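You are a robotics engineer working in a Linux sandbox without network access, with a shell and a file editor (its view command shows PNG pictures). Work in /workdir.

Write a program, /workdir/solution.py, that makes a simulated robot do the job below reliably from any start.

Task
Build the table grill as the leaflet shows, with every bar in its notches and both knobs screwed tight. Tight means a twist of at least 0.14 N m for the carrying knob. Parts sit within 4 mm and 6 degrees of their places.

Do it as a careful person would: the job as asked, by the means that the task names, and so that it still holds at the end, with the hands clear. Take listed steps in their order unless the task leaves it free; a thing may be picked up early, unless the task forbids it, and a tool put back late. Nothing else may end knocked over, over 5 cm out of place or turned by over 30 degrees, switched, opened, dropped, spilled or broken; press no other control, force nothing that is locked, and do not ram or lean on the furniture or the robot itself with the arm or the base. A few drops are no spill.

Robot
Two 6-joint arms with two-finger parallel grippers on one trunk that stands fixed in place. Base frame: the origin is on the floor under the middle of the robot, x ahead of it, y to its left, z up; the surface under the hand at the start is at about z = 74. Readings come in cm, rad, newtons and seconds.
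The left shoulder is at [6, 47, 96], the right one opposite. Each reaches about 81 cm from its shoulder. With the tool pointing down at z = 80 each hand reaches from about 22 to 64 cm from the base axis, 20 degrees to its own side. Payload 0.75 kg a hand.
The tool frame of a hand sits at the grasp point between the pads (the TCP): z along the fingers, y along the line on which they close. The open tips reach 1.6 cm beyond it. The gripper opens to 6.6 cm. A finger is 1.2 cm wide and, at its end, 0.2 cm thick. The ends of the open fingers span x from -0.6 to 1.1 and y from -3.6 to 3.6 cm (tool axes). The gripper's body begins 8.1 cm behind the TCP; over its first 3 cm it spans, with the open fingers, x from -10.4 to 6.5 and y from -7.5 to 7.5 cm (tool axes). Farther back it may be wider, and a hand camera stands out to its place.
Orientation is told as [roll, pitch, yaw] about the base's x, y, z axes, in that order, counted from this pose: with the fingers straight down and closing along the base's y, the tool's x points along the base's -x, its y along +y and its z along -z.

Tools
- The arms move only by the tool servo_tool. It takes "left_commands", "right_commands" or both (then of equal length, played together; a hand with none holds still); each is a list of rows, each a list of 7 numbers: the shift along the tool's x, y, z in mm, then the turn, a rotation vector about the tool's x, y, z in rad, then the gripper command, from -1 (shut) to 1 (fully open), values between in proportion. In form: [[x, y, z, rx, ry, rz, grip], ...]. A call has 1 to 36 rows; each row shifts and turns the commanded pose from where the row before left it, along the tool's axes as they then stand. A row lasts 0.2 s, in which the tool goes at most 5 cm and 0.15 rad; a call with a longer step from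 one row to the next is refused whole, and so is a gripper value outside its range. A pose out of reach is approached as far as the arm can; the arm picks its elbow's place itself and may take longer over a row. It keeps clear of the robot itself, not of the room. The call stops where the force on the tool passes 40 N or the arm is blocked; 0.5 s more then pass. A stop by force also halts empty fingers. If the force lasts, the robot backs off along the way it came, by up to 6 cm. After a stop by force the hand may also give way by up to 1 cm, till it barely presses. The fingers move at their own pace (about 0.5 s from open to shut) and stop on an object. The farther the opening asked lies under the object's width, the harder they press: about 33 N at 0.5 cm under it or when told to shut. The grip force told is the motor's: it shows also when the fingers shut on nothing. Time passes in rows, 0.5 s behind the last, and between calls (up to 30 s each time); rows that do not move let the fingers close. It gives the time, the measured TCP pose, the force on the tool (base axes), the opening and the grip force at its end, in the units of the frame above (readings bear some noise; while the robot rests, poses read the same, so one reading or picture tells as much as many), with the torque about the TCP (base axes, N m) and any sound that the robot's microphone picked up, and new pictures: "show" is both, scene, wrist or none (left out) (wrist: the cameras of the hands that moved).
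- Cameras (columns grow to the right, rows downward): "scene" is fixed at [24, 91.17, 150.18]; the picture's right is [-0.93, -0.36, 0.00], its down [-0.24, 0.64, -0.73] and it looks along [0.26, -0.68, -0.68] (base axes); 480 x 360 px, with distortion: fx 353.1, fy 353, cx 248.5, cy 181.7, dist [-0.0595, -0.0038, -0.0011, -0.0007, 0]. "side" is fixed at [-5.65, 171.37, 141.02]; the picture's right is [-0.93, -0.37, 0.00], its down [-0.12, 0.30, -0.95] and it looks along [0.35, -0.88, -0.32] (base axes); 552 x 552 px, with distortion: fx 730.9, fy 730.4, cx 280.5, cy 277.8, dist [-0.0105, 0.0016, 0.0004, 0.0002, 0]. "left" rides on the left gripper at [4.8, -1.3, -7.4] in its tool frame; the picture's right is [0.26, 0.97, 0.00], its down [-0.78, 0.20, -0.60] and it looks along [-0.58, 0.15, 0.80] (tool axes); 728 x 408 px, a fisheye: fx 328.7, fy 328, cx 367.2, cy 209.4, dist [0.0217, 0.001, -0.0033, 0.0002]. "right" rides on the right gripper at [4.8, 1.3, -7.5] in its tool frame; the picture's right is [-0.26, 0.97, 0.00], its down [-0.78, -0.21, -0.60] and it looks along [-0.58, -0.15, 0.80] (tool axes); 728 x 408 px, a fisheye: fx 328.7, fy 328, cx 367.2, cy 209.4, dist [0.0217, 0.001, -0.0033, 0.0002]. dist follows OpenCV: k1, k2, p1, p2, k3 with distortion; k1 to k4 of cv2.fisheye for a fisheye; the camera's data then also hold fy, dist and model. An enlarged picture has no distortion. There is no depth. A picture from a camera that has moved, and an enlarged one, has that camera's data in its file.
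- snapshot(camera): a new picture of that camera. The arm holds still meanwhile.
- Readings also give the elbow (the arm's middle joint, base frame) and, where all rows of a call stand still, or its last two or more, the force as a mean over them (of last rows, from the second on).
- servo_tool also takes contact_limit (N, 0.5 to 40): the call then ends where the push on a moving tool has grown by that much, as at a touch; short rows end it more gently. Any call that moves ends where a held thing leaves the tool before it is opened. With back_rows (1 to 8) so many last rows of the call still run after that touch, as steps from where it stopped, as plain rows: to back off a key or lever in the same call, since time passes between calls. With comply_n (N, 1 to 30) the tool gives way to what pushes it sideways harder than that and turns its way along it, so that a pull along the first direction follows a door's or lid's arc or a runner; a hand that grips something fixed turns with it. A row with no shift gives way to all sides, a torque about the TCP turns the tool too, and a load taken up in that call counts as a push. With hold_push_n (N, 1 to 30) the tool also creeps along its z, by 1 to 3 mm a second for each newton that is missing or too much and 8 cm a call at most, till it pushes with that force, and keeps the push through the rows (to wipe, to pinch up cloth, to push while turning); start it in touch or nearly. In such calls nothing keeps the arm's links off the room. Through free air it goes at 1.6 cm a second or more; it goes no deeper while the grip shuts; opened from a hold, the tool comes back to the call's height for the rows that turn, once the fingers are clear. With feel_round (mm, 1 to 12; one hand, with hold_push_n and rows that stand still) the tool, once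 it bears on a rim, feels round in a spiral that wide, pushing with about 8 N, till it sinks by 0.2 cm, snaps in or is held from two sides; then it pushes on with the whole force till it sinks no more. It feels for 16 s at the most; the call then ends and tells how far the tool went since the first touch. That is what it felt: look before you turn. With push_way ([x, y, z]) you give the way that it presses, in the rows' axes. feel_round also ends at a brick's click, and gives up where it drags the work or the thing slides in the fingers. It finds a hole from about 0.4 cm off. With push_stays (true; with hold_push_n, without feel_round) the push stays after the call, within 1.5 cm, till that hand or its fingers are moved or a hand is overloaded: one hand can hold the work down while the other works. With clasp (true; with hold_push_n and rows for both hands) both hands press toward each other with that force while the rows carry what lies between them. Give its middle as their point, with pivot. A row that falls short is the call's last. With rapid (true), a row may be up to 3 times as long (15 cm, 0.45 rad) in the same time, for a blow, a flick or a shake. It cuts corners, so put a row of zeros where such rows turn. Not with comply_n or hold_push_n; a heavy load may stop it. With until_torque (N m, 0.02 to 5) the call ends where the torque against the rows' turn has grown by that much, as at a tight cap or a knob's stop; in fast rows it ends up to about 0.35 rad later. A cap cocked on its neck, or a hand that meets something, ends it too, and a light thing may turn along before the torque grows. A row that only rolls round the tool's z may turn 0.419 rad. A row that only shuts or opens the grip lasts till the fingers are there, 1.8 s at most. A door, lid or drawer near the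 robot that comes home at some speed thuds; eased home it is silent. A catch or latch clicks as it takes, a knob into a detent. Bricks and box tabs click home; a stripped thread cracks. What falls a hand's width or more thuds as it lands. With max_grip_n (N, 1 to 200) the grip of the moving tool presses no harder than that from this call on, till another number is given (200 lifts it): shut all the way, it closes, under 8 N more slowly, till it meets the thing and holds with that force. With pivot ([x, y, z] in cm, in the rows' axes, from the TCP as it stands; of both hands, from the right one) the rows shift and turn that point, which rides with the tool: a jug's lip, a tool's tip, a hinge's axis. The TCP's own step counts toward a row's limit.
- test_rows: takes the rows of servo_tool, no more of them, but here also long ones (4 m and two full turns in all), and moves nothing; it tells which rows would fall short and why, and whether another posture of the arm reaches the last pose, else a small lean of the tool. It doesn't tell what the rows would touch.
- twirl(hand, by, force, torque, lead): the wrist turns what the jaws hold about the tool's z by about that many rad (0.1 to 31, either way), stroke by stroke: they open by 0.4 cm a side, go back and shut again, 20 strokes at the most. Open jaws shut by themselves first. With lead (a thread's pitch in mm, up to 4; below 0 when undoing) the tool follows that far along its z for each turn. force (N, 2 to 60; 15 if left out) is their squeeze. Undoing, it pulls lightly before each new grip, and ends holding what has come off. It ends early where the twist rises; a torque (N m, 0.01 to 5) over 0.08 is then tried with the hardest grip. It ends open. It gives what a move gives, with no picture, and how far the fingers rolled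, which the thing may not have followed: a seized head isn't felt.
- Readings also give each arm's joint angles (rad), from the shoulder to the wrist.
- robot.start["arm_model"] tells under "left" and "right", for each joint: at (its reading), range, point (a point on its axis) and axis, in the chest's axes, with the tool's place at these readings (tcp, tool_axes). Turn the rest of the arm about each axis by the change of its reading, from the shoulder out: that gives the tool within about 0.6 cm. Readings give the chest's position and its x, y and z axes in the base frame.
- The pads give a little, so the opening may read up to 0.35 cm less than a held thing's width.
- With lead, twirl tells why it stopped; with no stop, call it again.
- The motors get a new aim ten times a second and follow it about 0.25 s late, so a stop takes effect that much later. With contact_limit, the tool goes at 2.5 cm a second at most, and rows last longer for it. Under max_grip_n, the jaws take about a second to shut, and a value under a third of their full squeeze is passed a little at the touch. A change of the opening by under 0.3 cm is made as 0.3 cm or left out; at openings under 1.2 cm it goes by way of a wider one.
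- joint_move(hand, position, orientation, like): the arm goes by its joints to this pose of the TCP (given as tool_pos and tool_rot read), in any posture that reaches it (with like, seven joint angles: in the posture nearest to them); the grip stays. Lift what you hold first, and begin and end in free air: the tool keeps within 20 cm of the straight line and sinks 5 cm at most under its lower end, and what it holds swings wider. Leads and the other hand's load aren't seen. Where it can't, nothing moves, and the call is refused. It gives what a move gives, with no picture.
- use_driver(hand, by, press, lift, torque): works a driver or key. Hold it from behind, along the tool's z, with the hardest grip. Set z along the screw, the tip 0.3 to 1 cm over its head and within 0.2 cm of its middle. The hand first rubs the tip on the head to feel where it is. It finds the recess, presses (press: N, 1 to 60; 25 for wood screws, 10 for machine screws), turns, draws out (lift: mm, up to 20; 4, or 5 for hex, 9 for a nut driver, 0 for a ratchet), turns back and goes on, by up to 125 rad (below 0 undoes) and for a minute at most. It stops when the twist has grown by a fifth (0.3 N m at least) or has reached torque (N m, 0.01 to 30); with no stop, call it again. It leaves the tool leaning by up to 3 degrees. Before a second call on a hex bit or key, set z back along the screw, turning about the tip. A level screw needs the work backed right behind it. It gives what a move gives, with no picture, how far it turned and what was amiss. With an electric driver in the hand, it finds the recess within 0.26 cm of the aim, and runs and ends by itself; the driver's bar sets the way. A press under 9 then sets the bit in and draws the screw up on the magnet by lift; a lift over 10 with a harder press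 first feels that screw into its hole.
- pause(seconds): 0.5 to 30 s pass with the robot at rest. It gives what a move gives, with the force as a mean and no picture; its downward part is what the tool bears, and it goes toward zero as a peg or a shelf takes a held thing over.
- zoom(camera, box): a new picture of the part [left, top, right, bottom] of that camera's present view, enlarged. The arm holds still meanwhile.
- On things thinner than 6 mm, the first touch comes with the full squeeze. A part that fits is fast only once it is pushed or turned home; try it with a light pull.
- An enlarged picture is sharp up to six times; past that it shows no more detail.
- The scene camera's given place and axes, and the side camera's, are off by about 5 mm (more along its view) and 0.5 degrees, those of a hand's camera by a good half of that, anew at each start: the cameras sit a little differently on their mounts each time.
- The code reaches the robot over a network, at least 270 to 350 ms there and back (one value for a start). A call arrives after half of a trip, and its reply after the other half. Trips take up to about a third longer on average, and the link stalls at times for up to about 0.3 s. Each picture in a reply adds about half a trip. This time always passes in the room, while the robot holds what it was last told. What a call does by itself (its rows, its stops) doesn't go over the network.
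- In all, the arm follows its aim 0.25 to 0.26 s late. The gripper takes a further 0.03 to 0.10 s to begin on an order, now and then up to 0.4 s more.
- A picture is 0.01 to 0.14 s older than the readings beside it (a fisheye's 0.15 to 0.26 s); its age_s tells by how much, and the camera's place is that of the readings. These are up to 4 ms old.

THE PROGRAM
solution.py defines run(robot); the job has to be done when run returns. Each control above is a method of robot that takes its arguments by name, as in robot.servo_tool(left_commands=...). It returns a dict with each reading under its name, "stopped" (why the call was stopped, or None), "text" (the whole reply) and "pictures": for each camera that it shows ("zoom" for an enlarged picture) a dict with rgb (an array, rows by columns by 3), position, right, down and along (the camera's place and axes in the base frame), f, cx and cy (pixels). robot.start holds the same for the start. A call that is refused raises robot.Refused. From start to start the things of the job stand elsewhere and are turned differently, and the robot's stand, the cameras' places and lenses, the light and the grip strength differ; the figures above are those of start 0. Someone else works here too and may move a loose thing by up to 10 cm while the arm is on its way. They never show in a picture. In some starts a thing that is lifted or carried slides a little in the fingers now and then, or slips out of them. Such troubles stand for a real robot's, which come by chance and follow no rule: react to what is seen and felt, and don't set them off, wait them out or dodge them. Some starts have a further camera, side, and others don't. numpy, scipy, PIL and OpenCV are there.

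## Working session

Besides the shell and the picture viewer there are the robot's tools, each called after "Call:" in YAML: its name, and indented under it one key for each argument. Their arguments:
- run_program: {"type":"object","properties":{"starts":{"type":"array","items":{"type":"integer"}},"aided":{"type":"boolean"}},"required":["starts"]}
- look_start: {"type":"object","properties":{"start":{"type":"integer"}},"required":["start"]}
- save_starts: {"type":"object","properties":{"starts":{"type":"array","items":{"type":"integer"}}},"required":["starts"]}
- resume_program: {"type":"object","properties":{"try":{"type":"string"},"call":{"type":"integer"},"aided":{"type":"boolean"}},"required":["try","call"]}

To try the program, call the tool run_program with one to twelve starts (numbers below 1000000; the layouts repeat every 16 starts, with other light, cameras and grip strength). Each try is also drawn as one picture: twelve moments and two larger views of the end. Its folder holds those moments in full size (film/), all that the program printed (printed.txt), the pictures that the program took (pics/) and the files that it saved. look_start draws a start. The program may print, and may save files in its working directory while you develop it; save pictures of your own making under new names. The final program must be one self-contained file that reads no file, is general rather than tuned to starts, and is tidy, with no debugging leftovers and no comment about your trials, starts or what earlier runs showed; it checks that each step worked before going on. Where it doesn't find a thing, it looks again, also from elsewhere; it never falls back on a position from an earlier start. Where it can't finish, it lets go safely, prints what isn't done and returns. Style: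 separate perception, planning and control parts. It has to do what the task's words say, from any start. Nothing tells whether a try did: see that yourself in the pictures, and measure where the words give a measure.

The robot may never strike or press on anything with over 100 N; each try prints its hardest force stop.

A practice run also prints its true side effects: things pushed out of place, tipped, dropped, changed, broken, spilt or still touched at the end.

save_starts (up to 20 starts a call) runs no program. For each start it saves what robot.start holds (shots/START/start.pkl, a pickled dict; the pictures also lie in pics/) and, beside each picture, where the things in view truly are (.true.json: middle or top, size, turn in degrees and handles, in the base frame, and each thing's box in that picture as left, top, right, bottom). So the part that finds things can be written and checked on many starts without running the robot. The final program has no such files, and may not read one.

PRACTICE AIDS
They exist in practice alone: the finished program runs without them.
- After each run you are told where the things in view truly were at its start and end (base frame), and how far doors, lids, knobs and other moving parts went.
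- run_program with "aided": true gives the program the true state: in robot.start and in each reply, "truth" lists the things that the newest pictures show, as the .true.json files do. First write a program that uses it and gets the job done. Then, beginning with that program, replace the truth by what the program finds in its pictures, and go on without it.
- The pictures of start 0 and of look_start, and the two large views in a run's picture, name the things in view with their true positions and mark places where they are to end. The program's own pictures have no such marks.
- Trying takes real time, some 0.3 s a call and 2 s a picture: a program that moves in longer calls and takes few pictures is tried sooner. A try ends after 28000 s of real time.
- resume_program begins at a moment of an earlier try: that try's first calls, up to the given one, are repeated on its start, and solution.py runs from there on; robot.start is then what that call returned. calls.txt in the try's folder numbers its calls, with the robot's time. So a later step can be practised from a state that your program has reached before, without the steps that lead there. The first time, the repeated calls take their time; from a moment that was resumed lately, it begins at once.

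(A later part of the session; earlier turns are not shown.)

```bash
cd /workdir; ls runs | tail -12; ls runs/019*; cat runs/019*/log.txt | cut -c1-260 | head -120
```

```text
014_start23
014_start26
014_start3
015_start26
015_start3
016_start26
017_start26
018_start17
018_start24
018_start3
018_start31
019_start3
calls.txt
debug.pkl
film
film.png
log.txt
pics
printed.txt
solution.py
state0.pkl
1384s #0 == knob right from [ 28.79 -21.09] to seat [12.05  0.  ] tilt 0 tip [-0.4   0.    1.05]
1391s #3   locate 0 knob 0.83/86 [-0.1 -0.6 -0.7 | -0.0 -0.1 0.1]
1399s #7   rehearse [-0.6 -0.8 -1.1] in 1
1403s #9   pushed right off [2.1 1.5 1.6] [-2.1 1.5 -1.6 | -0.1 -0.3 0.2]
1405s #10   closed [2.83]
1417s #15   gauge 2 1 anch 0.72/499 0.77/420 0.63/95[-1.6 0.5 -0.3 | -0.4 -0.1 0.0] 0.84/82[1.4 -0.2 0.8 | 0.1 -0.1 -0.2] seat [-1.8 -1.7 33.4 | -0.3 -0.2 0.2]
1428s #18   rehearse [-0.2 -0.4 -0.8] in 1
1428s #20   gauge 4 3 anch 0.71/483 0.66/594 0.72/98[-0.6 0.4 -0.8 | -0.1 0.2 -0.1] 0.86/82[0.6 -0.4 0.9 | 0.2 -0.1 -0.3] seat [0.5 -0.2 17.4 | -0.2 0.2 -0.2]
1434s #22   pushed right off [-0.3  3.5 12.2] [3.5 0.2 -12.2 | -0.8 1.0 -0.1]
1434s #24   gauge 6 5 anch 0.70/455 0.59/622 0.73/101[-0.7 0.9 3.9 | -0.2 -0.1 -0.0] 0.30/80[-1.2 -0.0 -0.0 | -0.2 -0.1 0.0] seat [-2.4 -0.2 10.6 | 0.5 0.6 0.1]
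1441s #27   pushed right off [ 0.7 -0.4 -0.5] [-0.5 0.7 0.5 | -0.2 0.3 -0.0]
1445s #28    roll -5.10 q5 -2.839 cmd -2.850 gap 4.05 grip 0.0 torque [-0.04, 0.01, -0.01] [0.12, -0.51, 0.35] tcp [ 40.25 -11.26  89.98] None None ['left_ft_torque', 'right_ft_torque']
1445s #30   gauge 8 7 anch 0.70/700 0.63/614 0.12/43[0.1 -0.1 0.7 | 0.0 -0.0 -0.0] 0.35/93[2.2 2.1 -1.8 | -0.5 0.5 0.0] seat [-2.1 3.8 11.5 | -0.3 1.8 0.0]
1450s #31   closed [2.85]
1452s #32 REPLY servo_tool stopped in row 5 (right hand): the torque grew by the amount asked; the commanded pose is now the measured one None
1452s #32    roll 5.70 q5 -1.147 cmd -1.147 gap 2.75 grip 9.0 torque [-0.08, 0.15, -0.04] None tcp [ 40.4  -11.86  89.93] stopped in row 5 (right hand): the torque grew by the amount asked; the commanded pose is now the measured one None ['left_ft_torque', 'ri
1452s #34   gauge 10 9 anch 0.53/700 0.58/621 0.26/111[0.7 -1.7 -1.7 | -0.2 -0.2 -0.0] 0.31/85[0.1 -0.6 0.2 | 0.1 0.2 -0.1] seat [-1.1 1.9 11.0 | 0.2 1.7 0.2]
1455s #35   closed [2.75]
1457s #36    roll 0.10 q5 -1.060 cmd -1.047 gap 2.75 grip 8.5 torque [0.03, 0.03, 0.04] [-2.09, -1.99, 0.36] tcp [ 40.36 -11.88  89.93] None None ['left_ft_torque', 'right_ft_torque']
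1459s #37    roll 0.10 q5 -0.961 cmd -0.947 gap 2.75 grip 9.0 torque [-0.1, 0.22, 0.05] [-1.95, -1.44, 4.85] tcp [ 40.32 -11.93  89.9 ] None None ['left_ft_torque', 'right_ft_torque']
1462s #38    roll 0.10 q5 -0.862 cmd -0.847 gap 2.75 grip 8.8 torque [0.03, 0.04, 0.06] [-4.32, -3.84, 8.05] tcp [ 40.27 -11.92  89.9 ] None None ['left_ft_torque', 'right_ft_torque']
1464s #39    roll 0.10 q5 -0.763 cmd -0.747 gap 2.75 grip 9.0 torque [0.0, 0.04, 0.1] [-5.13, -4.42, 1.8] tcp [ 40.18 -11.93  89.89] None None ['left_ft_torque', 'right_ft_torque']
1466s #40    roll 0.10 q5 -0.662 cmd -0.647 gap 2.75 grip 9.4 torque [0.0, -0.07, 0.09] [-5.93, -4.39, 0.55] tcp [ 40.15 -11.91  89.9 ] None None ['left_ft_torque', 'right_ft_torque']
1468s #41    roll 0.10 q5 -0.561 cmd -0.547 gap 2.75 grip 9.4 torque [0.01, 0.04, 0.1] [-6.14, -4.13, 1.72] tcp [ 40.09 -11.88  89.92] None None ['left_ft_torque', 'right_ft_torque']
1471s #42    roll 0.10 q5 -0.467 cmd -0.447 gap 2.75 grip 8.8 torque [0.02, -0.09, 0.06] [-7.16, -5.12, 1.81] tcp [ 40.03 -11.89  89.9 ] None None ['left_ft_torque', 'right_ft_torque']
1473s #43    roll 0.10 q5 -0.366 cmd -0.347 gap 2.77 grip 9.1 torque [-0.15, 0.12, 0.07] [-5.18, -2.3, 5.13] tcp [ 39.99 -11.85  89.9 ] None None ['left_ft_torque', 'right_ft_torque']
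1476s #44    roll 0.10 q5 -0.266 cmd -0.247 gap 2.77 grip 9.0 torque [-0.06, 0.23, 0.04] [-5.05, -2.33, 5.59] tcp [ 39.96 -11.83  89.88] None None ['left_ft_torque', 'right_ft_torque']
1478s #45    roll 0.10 q5 -0.159 cmd -0.147 gap 2.77 grip 9.0 torque [0.05, 0.05, 0.06] [-7.21, -4.08, 4.3] tcp [ 39.89 -11.81  89.9 ] None None ['left_ft_torque', 'right_ft_torque']
1480s #46    roll 0.10 q5 -0.064 cmd -0.047 gap 2.77 grip 9.2 torque [0.04, -0.05, 0.04] [-7.33, -3.85, 3.41] tcp [ 39.85 -11.76  89.9 ] None None ['left_ft_torque', 'right_ft_torque']
1482s #47    roll 0.10 q5 0.042 cmd 0.053 gap 2.77 grip 9.5 torque [-0.17, 0.14, 0.06] [-5.54, -1.37, 6.61] tcp [ 39.81 -11.7   89.88] None None ['left_ft_torque', 'right_ft_torque']
1485s #48    roll 0.10 q5 0.141 cmd 0.153 gap 2.77 grip 9.5 torque [0.0, -0.06, 0.04] [-7.54, -3.1, 2.69] tcp [ 39.77 -11.66  89.88] None None ['left_ft_torque', 'right_ft_torque']
1487s #49    roll 0.10 q5 0.236 cmd 0.253 gap 2.77 grip 9.2 torque [0.06, 0.02, 0.06] [-7.02, -2.77, 1.76] tcp [ 39.73 -11.62  89.86] None None ['left_ft_torque', 'right_ft_torque']
1488s #50   closed [2.75]
1490s #51    roll 0.05 q5 0.285 cmd 0.303 gap 2.73 grip 29.3 torque [-0.32, -0.06, 0.03] [-5.59, -1.17, 6.98] tcp [ 39.73 -11.6   89.87] None None ['left_ft_torque', 'right_ft_torque']
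1492s #52    roll 0.05 q5 0.336 cmd 0.353 gap 2.73 grip 29.7 torque [0.06, -0.04, 0.05] [-8.25, -2.55, 3.67] tcp [ 39.71 -11.58  89.87] None None ['left_ft_torque', 'right_ft_torque']
1494s #53    roll 0.05 q5 0.387 cmd 0.403 gap 2.73 grip 29.5 torque [0.07, 0.02, 0.08] [-7.94, -2.25, 2.94] tcp [ 39.69 -11.57  89.89] None None ['left_ft_torque', 'right_ft_torque']
1496s #54    roll 0.05 q5 0.440 cmd 0.453 gap 2.75 grip 29.7 torque [-0.02, 0.04, 0.07] [-7.02, -1.62, 2.63] tcp [ 39.67 -11.56  89.89] None None ['left_ft_torque', 'right_ft_torque']
1498s #55    roll 0.05 q5 0.488 cmd 0.503 gap 2.75 grip 30.2 torque [-0.01, 0.06, 0.06] [-6.97, -1.61, 2.47] tcp [ 39.66 -11.54  89.89] None None ['left_ft_torque', 'right_ft_torque']
1500s #56    roll 0.05 q5 0.538 cmd 0.553 gap 2.75 grip 29.8 torque [0.09, 0.08, 0.06] [-6.58, -1.46, 1.21] tcp [ 39.65 -11.53  89.89] None None ['left_ft_torque', 'right_ft_torque']
1502s #57    roll 0.05 q5 0.588 cmd 0.603 gap 2.75 grip 30.0 torque [-0.02, 0.08, 0.04] [-6.53, -0.86, 1.66] tcp [ 39.65 -11.52  89.89] None None ['left_ft_torque', 'right_ft_torque']
1504s #58    roll 0.05 q5 0.638 cmd 0.653 gap 2.75 grip 29.7 torque [0.01, 0.1, 0.06] [-6.33, -1.35, 1.5] tcp [ 39.67 -11.49  89.88] None None ['left_ft_torque', 'right_ft_torque']
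1506s #59    roll 0.05 q5 0.687 cmd 0.703 gap 2.75 grip 30.0 torque [0.09, 0.01, 0.07] [-6.42, -1.41, 0.53] tcp [ 39.66 -11.48  89.88] None None ['left_ft_torque', 'right_ft_torque']
1508s #60    roll 0.05 q5 0.736 cmd 0.753 gap 2.73 grip 30.2 torque [0.12, 0.07, 0.04] [-6.38, -1.18, -0.12] tcp [ 39.66 -11.47  89.88] None None ['left_ft_torque', 'right_ft_torque']
1509s #61    roll 0.05 q5 0.789 cmd 0.803 gap 2.73 grip 29.6 torque [0.07, 0.1, 0.01] [-6.26, -0.82, -0.48] tcp [ 39.66 -11.45  89.88] None None ['left_ft_torque', 'right_ft_torque']
1511s #62    roll 0.05 q5 0.837 cmd 0.853 gap 2.73 grip 29.7 torque [0.07, 0.11, 0.03] [-5.92, -1.09, -0.84] tcp [ 39.66 -11.44  89.88] None None ['left_ft_torque', 'right_ft_torque']
1513s #63    roll 0.05 q5 0.887 cmd 0.903 gap 2.73 grip 29.6 torque [0.11, 0.09, 0.02] [-5.6, -0.84, -0.81] tcp [ 39.65 -11.45  89.89] None None ['left_ft_torque', 'right_ft_torque']
1515s #64    roll 0.05 q5 0.937 cmd 0.953 gap 2.73 grip 30.3 torque [0.06, 0.09, 0.05] [-6.15, -0.98, -0.98] tcp [ 39.65 -11.44  89.89] None None ['left_ft_torque', 'right_ft_torque']
1515s #66   gauge 12 11 anch 0.81/515 0.54/632 0.60/72[-0.5 -0.4 -4.0 | -0.6 -0.6 0.0] 0.76/77[-0.1 0.2 -0.7 | -0.0 -1.6 -0.0] seat [-1.2 0.1 5.5 | -0.7 -0.5 -0.9]
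1519s #67    roll 0.10 q5 1.036 cmd 1.053 gap 2.73 grip 29.6 torque [0.02, 0.13, 0.03] [-4.59, 0.99, 0.33] tcp [ 39.67 -11.41  89.89] None None ['left_ft_torque', 'right_ft_torque']
1522s #68    roll 0.10 q5 1.131 cmd 1.153 gap 2.73 grip 29.4 torque [0.07, 0.09, 0.04] [-4.54, 0.88, 0.4] tcp [ 39.7  -11.34  89.88] None None ['left_ft_torque', 'right_ft_torque']
1524s #69    roll 0.10 q5 1.234 cmd 1.253 gap 2.73 grip 29.5 torque [0.24, -0.01, 0.04] [-4.53, -0.02, -1.35] tcp [ 39.72 -11.32  89.88] None None ['left_ft_torque', 'right_ft_torque']
1526s #70    roll 0.10 q5 1.335 cmd 1.353 gap 2.73 grip 29.4 torque [0.28, -0.09, 0.03] [-3.29, 0.57, -4.61] tcp [ 39.75 -11.32  89.87] None None ['left_ft_torque', 'right_ft_torque']
1529s #71    roll 0.10 q5 1.435 cmd 1.453 gap 2.73 grip 29.7 torque [0.29, -0.03, 0.01] [-2.92, 1.0, -6.05] tcp [ 39.81 -11.37  89.88] None None ['left_ft_torque', 'right_ft_torque']
1531s #72    roll 0.10 q5 1.535 cmd 1.553 gap 2.73 grip 28.9 torque [0.33, -0.04, 0.06] [-2.99, 1.08, -5.86] tcp [ 39.85 -11.38  89.88] None None ['left_ft_torque', 'right_ft_torque']
1533s #73    roll 0.10 q5 1.638 cmd 1.653 gap 2.73 grip 29.4 torque [0.22, 0.0, 0.02] [-0.6, 2.5, -5.75] tcp [ 39.87 -11.37  89.88] None None ['left_ft_torque', 'right_ft_torque']
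1536s #74    roll 0.10 q5 1.733 cmd 1.753 gap 2.73 grip 29.0 torque [0.2, 0.05, 0.06] [-0.92, 2.69, -6.03] tcp [ 39.95 -11.42  89.88] None None ['left_ft_torque', 'right_ft_torque']
1538s #75    roll 0.10 q5 1.834 cmd 1.853 gap 2.73 grip 29.2 torque [0.16, 0.14, 0.03] [-0.49, 2.3, -6.02] tcp [ 39.98 -11.44  89.88] None None ['left_ft_torque', 'right_ft_torque']
1540s #76    roll 0.10 q5 1.936 cmd 1.953 gap 2.73 grip 29.3 torque [0.15, 0.11, 0.08] [-0.69, 2.22, -6.95] tcp [ 40.   -11.41  89.87] None None ['left_ft_torque', 'right_ft_torque']
1542s #77    roll 0.10 q5 2.040 cmd 2.053 gap 2.73 grip 28.8 torque [0.17, 0.08, 0.06] [-0.86, 1.67, -6.82] tcp [ 40.04 -11.43  89.87] None None ['left_ft_torque', 'right_ft_torque']
1545s #78    roll 0.10 q5 2.140 cmd 2.153 gap 2.73 grip 29.3 torque [0.02, 0.26, 0.05] [1.57, 4.62, -4.52] tcp [ 40.07 -11.45  89.88] None None ['left_ft_torque', 'right_ft_torque']
1546s #81   gauge 14 13 anch 0.67/420 0.59/631 0.75/111[0.7 -1.4 -1.9 | 1.1 0.4 0.0] 0.87/92[1.2 0.5 0.1 | -0.1 0.4 0.5] seat [0.7 -0.6 5.8 | 0.2 0.2 -0.2]
1546s #81 FAILED KeyError('done')
1546s #81 run:2277 work:2162 build:2141 assemble:2081 carry_out:2031 deliver:2022 screw:2314
```

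View /workdir/start0/pics/000_scene.png

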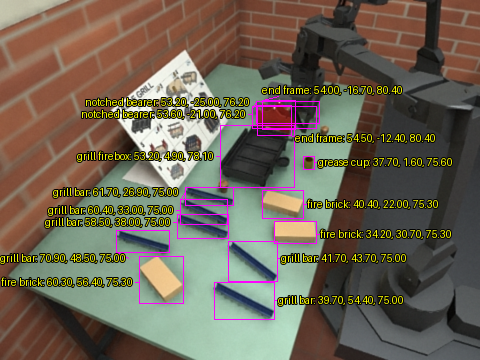

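```bash
cd /workdir; grep -n -E "knob|twirl" runs/018_start3/log.txt | cut -c1-330 | head -40; echo; grep -n -E "twirl" runs/018_start*/calls.txt | cut -c1-250 | head -30; ls runs/018_start3 | head -50
```

```text
2:  99s #46 == knob left from [24.04  2.72] to spot [32. 24.] tilt 10 tip [-0.61  0.25  1.14]
3: 129s #49   locate 22 knob 0.93/72 [-0.6 -0.7 0.0 | 0.0 -0.0 -0.0]
117: 791s #376   recovered firebox:1 brick:3 cup:1 gutter:1 frame:2 bearer:2 bar:6 back plate:1 knob:2 rack:1 leaflet:1
223:1383s #650 == knob right from [ 28.79 -21.09] to seat [12.05  0.  ] tilt 0 tip [-0.4   0.    1.05]
224:1391s #653   locate 201 knob 0.82/86 [0.1 -0.6 -0.6 | -0.0 -0.1 0.0]
233:1496s #675   twirl {'by': 25.0, 'force': 15, 'torque': 0.22, 'lead': 1.0} [-3.9 -1.8 -11.4 | 1.1 -2.1 19.2] clock: 1495.5
257:1500s #679 !! Trouble: the knob did not stay in its seat. ['assemble', 'carry_out', 'deliver', 'confirm']
259:1568s #714   recovered firebox:1 brick:3 cup:1 gutter:1 frame:2 bearer:2 bar:6 back plate:1 knob:2 rack:1 leaflet:1
260:1568s #714 == knob right from [ 39.9  -11.66] to seat [12.05  0.  ] tilt 0 tip [0.4  0.   1.05]
261:1595s #716   locate 225 knob 0.78/86 [2.0 -1.2 4.2 | -0.1 0.3 -0.1]
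270:1714s #738   twirl {'by': 25.0, 'force': 15, 'torque': 0.22, 'lead': 1.0} [-10.6 -4.3 11.5 | 0.8 -0.4 18.2] clock: 1714.0
294:1718s #742 !! Trouble: the knob did not stay in its seat. ['assemble', 'carry_out', 'deliver', 'confirm']
296:1786s #778   recovered firebox:1 brick:3 cup:1 gutter:1 frame:2 bearer:2 bar:6 back plate:1 knob:2 rack:1 leaflet:1
297:1786s #778 == knob left from [31.8  23.91] to seat [-12.05   0.  ] tilt 0 tip [-0.   -0.4   1.05]
298:1814s #780   locate 249 knob 0.81/86 [-0.5 -1.9 0.1 | 0.0 0.0 -0.0]
307:1928s #804   twirl {'by': 25.0, 'force': 15, 'torque': 0.22, 'lead': 1.0} [-0.0 -1.9 -5.1 | 2.6 -0.2 122.4] clock: 1928.3
331:1932s #808 !! Trouble: the knob did not stay in its seat. ['assemble', 'carry_out', 'deliver', 'confirm']
333:2076s #871   recovered firebox:1 brick:3 cup:1 gutter:1 frame:2 bearer:2 bar:6 back plate:1 knob:2 rack:1 leaflet:1
334:2076s #871 == knob left from [36.53 11.87] to seat [-12.05   0.  ] tilt 0 tip [-0.    0.4   1.05]
335:2107s #873   locate 285 knob 0.78/74 [-1.0 -0.8 2.8 | 0.1 -0.5 -0.0]
344:2206s #899 REPLY twirl the twist at the wrist rose to the torque asked for None
345:2206s #899   twirl {'by': 25.0, 'force': 15, 'torque': 0.22, 'lead': 1.0} [1.2 2.0 1.3 | 1.4 -1.6 22.0] clock: 2205.5
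370:2210s #903 !! Trouble: the knob did not stay in its seat. ['assemble', 'carry_out', 'deliver', 'confirm']
372:2421s #991   recovered firebox:1 brick:3 cup:1 gutter:1 frame:2 bearer:2 bar:6 back plate:1 knob:1 rack:1 leaflet:1
373:2421s #991 == knob right from [ 40.05 -12.1 ] to seat [12.05  0.  ] tilt 0 tip [-0.4   0.    1.05]
374:2452s #993   locate 333 knob 0.91/86 [-0.2 -0.1 2.1 | 0.7 1.2 0.1]
383:2552s #1016 REPLY twirl the grip shut on nothing None
384:2552s #1016   twirl {'by': 25.0, 'force': 15, 'torque': 0.22, 'lead': 1.0} [-5.5 2.0 -23.9 | -0.6 -0.8 -70.9] clock: 2552.4
409:2557s #1020 !! Trouble: the knob did not stay in its seat. ['assemble', 'carry_out', 'deliver', 'confirm']
411:2624s #1055   recovered firebox:1 brick:3 cup:1 gutter:1 frame:2 bearer:2 bar:6 back plate:1 knob:2 rack:1 leaflet:1
412:2624s #1055 !! Trouble: no arm can bring a knob to its place. ['assemble', 'next_transfer']
414:2828s #1134   recovered firebox:1 brick:3 cup:1 gutter:1 frame:2 bearer:2 bar:6 back plate:1 knob:1 rack:1 leaflet:1
415:2828s #1134 == knob right from [ 39.97 -11.93] to seat [12.05  0.  ] tilt 0 tip [0.4  0.   1.05]
416:2857s #1136   locate 393 knob 0.83/86 [1.0 -0.5 2.5 | -0.2 0.4 -0.0]
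425:2946s #1157 REPLY twirl the twist at the wrist rose to the torque asked for None
426:2946s #1157   twirl {'by': 25.0, 'force': 15, 'torque': 0.22, 'lead': 1.0} [0.8 -1.3 1.1 | -0.1 0.4 25.2] clock: 2946.5
451:2950s #1161 !! Trouble: a knob is missing. ['assemble', 'next_transfer']
453:3138s #1241   recovered firebox:1 brick:3 cup:1 gutter:1 frame:2 bearer:2 bar:6 back plate:1 knob:1 rack:1 leaflet:1
454:3138s #1241 !! Trouble: a knob is missing. ['assemble', 'next_transfer']
456:3349s #1320   recovered firebox:1 brick:3 cup:1 gutter:1 frame:2 bearer:2 bar:6 back plate:1 knob:1 rack:1 leaflet:1

runs/018_start3/calls.txt:675:675 1495.5 s twirl
runs/018_start3/calls.txt:738:738 1714.0 s twirl
runs/018_start3/calls.txt:804:804 1928.3 s twirl
runs/018_start3/calls.txt:899:899 2205.5 s twirl
runs/018_start3/calls.txt:1016:1016 2552.4 s twirl
runs/018_start3/calls.txt:1157:1157 2946.5 s twirl
calls.txt
debug.pkl
film
film.png
log.txt
pics
printed.txt
solution.py
state1134.pkl
state118.pkl
state149.pkl
state178.pkl
state212.pkl
state241.pkl
state269.pkl
state299.pkl
state330.pkl
state376.pkl
state403.pkl
state445.pkl
state46.pkl
state474.pkl
state502.pkl
state531.pkl
state559.pkl
state587.pkl
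state621.pkl
state64.pkl
state650.pkl
state714.pkl
state778.pkl
state871.pkl
state89.pkl
state991.pkl
```

```bash
cd /workdir; sed -n '223,258p;336,371p' runs/018_start3/log.txt | cut -c1-330; cat runs/018_start3/printed.txt | tail -30 | cut -c1-400
```

```text
1383s #650 == knob right from [ 28.79 -21.09] to seat [12.05  0.  ] tilt 0 tip [-0.4   0.    1.05]
1391s #653   locate 201 knob 0.82/86 [0.1 -0.6 -0.6 | -0.0 -0.1 0.0]
1399s #657   rehearse [0.4 1.4 1. ] in 1
1403s #659   pushed right off [1.3 0.1 0.2] [-1.3 0.1 -0.2 | 0.0 -0.2 -0.2]
1405s #660   closed [2.83]
1417s #665   gauge 203 202 anch 0.70/489 0.76/428 0.67/81[-1.9 0.6 -0.6 | -0.4 -0.1 0.0] 0.81/84[1.5 -0.3 0.8 | 0.2 -0.2 -0.2] seat [-0.9 -1.5 32.1 | -0.2 -0.4 0.5]
1428s #668   rehearse [ 1.  -1.1 -0.3] in 1
1428s #670   gauge 205 204 anch 0.71/487 0.67/587 0.73/82[-0.5 0.4 -0.8 | -0.0 0.2 -0.1] 0.85/80[0.5 -0.4 0.9 | 0.2 -0.1 -0.5] seat [1.1 0.6 17.8 | 0.0 0.3 -0.2]
1434s #672   pushed right off [-1.4  3.5  8.1] [3.6 -0.9 -8.1 | -0.3 0.9 0.3]
1434s #674   gauge 207 206 anch 0.71/446 0.60/625 0.79/84[-0.3 0.2 -0.1 | 0.0 -3.0 -0.0] 0.87/86[0.2 -0.3 0.5 | -0.1 0.1 -0.1] seat [-2.0 -0.7 6.6 | 0.2 -2.2 -0.3]
1496s #675   twirl {'by': 25.0, 'force': 15, 'torque': 0.22, 'lead': 1.0} [-3.9 -1.8 -11.4 | 1.1 -2.1 19.2] clock: 1495.5
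left_tool_pos: [34.06, 0.8, 91.37]
left_tool_rot: [0.396, -0.461, -1.428]
left_force: [1.2, -1.6, -1.6]
left_mean force: [1.51, -2.88, -1.3]
left_ft_torque: [-0.03, 0.04, 0.02]
left_finger_gap: 6.6
left_grip_force: 0.2
left_joint angles: [1.114, 0.391, 0.0, 1.649, -0.443, 0.595, 0.086]
left_elbow: [13.5, 31.81, 121.5]
right_tool_pos: [39.84, -11.44, 90.22]
right_tool_rot: [0.007, -0.011, -1.783]
right_force: [-1.6, -2.4, -0.6]
right_mean force: [-2.0, -1.99, -1.29]
right_ft_torque: [0.05, -0.02, -0.01]
right_finger_gap: 6.58
right_grip_force: 0.1
right_joint angles: [0.815, 0.536, 0.0, 1.325, -0.012, 1.285, 2.599]
right_elbow: [20.0, -32.11, 118.8]
chest position: [0.01, 0.0, 95.99]
chest axes: [[1.0, 0.0, 0.0], [0.0, 1.0, 0.0], [0.0, 0.0, 1.0]]
fingers rolled: 9.774
strokes: 4
1500s #679   gauge 209 208 anch 0.73/606 0.63/624 0.76/99[1.3 -0.2 -1.6 | 0.5 1.4 0.1] 0.87/86[1.1 0.4 -0.1 | -0.1 0.1 -0.2] seat [0.4 -0.5 4.9 | 0.7 -0.7 -0.4]
1500s #679 !! Trouble: the knob did not stay in its seat. ['assemble', 'carry_out', 'deliver', 'confirm']
1500s #679 == recover
2114s #877   rehearse [-1.5 -1.7  2.1] in 1
2119s #879   pushed left off [ 0.2 -0.  -0.5] [0.1 0.0 0.5 | -0.2 0.1 -0.0]
2120s #880   closed [2.83]
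2128s #885   gauge 287 286 anch 0.32/700 0.39/700 0.65/56[0.5 2.8 -0.3 | 0.8 -0.1 0.0] 0.47/87[-0.1 -1.6 0.9 | 1.1 -1.7 -0.2] seat [-1.7 0.2 27.2 | 1.5 -1.2 -0.5]
2146s #892   rehearse [-0.3 -0.5  1. ] in 3
2146s #894   gauge 289 288 anch 0.32/700 0.39/700 0.36/62[0.1 0.1 -0.8 | -0.2 -0.0 0.0] 0.76/81[-0.2 -0.9 0.6 | -9.4 -0.5 0.7] seat [-0.3 -1.9 19.3 | -9.6 -1.0 1.0]
2154s #896   pushed left off [ 6.4 -1.  15.4] [8.2 1.3 -14.5 | -1.4 1.6 0.1]
2154s #898   gauge 291 290 anch 0.32/700 0.36/700 0.36/60[0.0 -1.4 -1.3 | -0.7 0.0 0.0] 0.25/81[0.1 1.3 -0.8 | 0.3 2.5 0.4] seat [1.5 4.5 12.9 | 1.2 -1.2 -0.6]
2206s #899 REPLY twirl the twist at the wrist rose to the torque asked for None
2206s #899   twirl {'by': 25.0, 'force': 15, 'torque': 0.22, 'lead': 1.0} [1.2 2.0 1.3 | 1.4 -1.6 22.0] clock: 2205.5
left_tool_pos: [37.27, 12.29, 89.83]
left_tool_rot: [-0.094, 0.085, 2.958]
left_force: [0.8, -0.6, -0.1]
left_mean force: [0.4, -0.33, 0.29]
left_ft_torque: [0.02, 0.07, 0.02]
left_finger_gap: 6.6
left_grip_force: 0.1
left_joint angles: [0.892, 0.456, 0.0, 1.478, -0.136, 1.206, -2.382]
left_elbow: [17.7, 32.59, 120.31]
right_tool_pos: [26.68, -4.62, 98.71]
right_tool_rot: [-0.033, -0.354, 1.213]
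right_force: [1.6, 3.2, 0.0]
right_mean force: [2.01, 4.04, 0.64]
right_ft_torque: [-0.11, 0.03, 0.02]
right_finger_gap: 6.58
right_grip_force: 0.0
right_joint angles: [1.117, 0.173, 0.0, 1.635, 0.0, 0.976, -0.093]
right_elbow: [10.8, -37.11, 124.5]
chest position: [0.01, 0.0, 95.99]
chest axes: [[1.0, 0.0, 0.0], [0.0, 1.0, 0.0], [0.0, 0.0, 1.0]]
fingers rolled: 3.229
strokes: 4
stopped: the twist at the wrist rose to the torque asked for
2210s #903   gauge 293 292 anch 0.33/700 0.37/700 0.27/99[2.5 2.0 -0.6 | -0.0 0.5 0.0] 0.44/86[2.3 3.3 -1.1 | -0.3 0.2 0.0] seat [3.8 7.8 11.8 | 0.9 -1.0 -0.6]
2210s #903 !! Trouble: the knob did not stay in its seat. ['assemble', 'carry_out', 'deliver', 'confirm']
2210s #903 == recover
722s #341 bearer Trouble: the arm was stopped: stopped in row 7 (right hand): the held thing left the tool; the commanded pose is now the measured one.
1500s #679 knob Trouble: the knob did not stay in its seat.
1718s #742 knob Trouble: the knob did not stay in its seat.
1932s #808 knob Trouble: the knob did not stay in its seat.
2210s #903 knob Trouble: the knob did not stay in its seat.
2557s #1020 knob Trouble: the knob did not stay in its seat.
2624s #1055  Trouble: no arm can bring a knob to its place.
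2950s #1161  Trouble: a knob is missing.
3138s #1241  Trouble: a knob is missing.
3349s #1320  Trouble: a knob is missing.
3558s #1399  Trouble: a knob is missing.
3767s #1478  Trouble: a knob is missing.
3975s #1557  Trouble: a knob is missing.
4185s #1636  Trouble: a knob is missing.
Not done: 1 x knob not in place.
4219s #1639 end
real 4899 s
```

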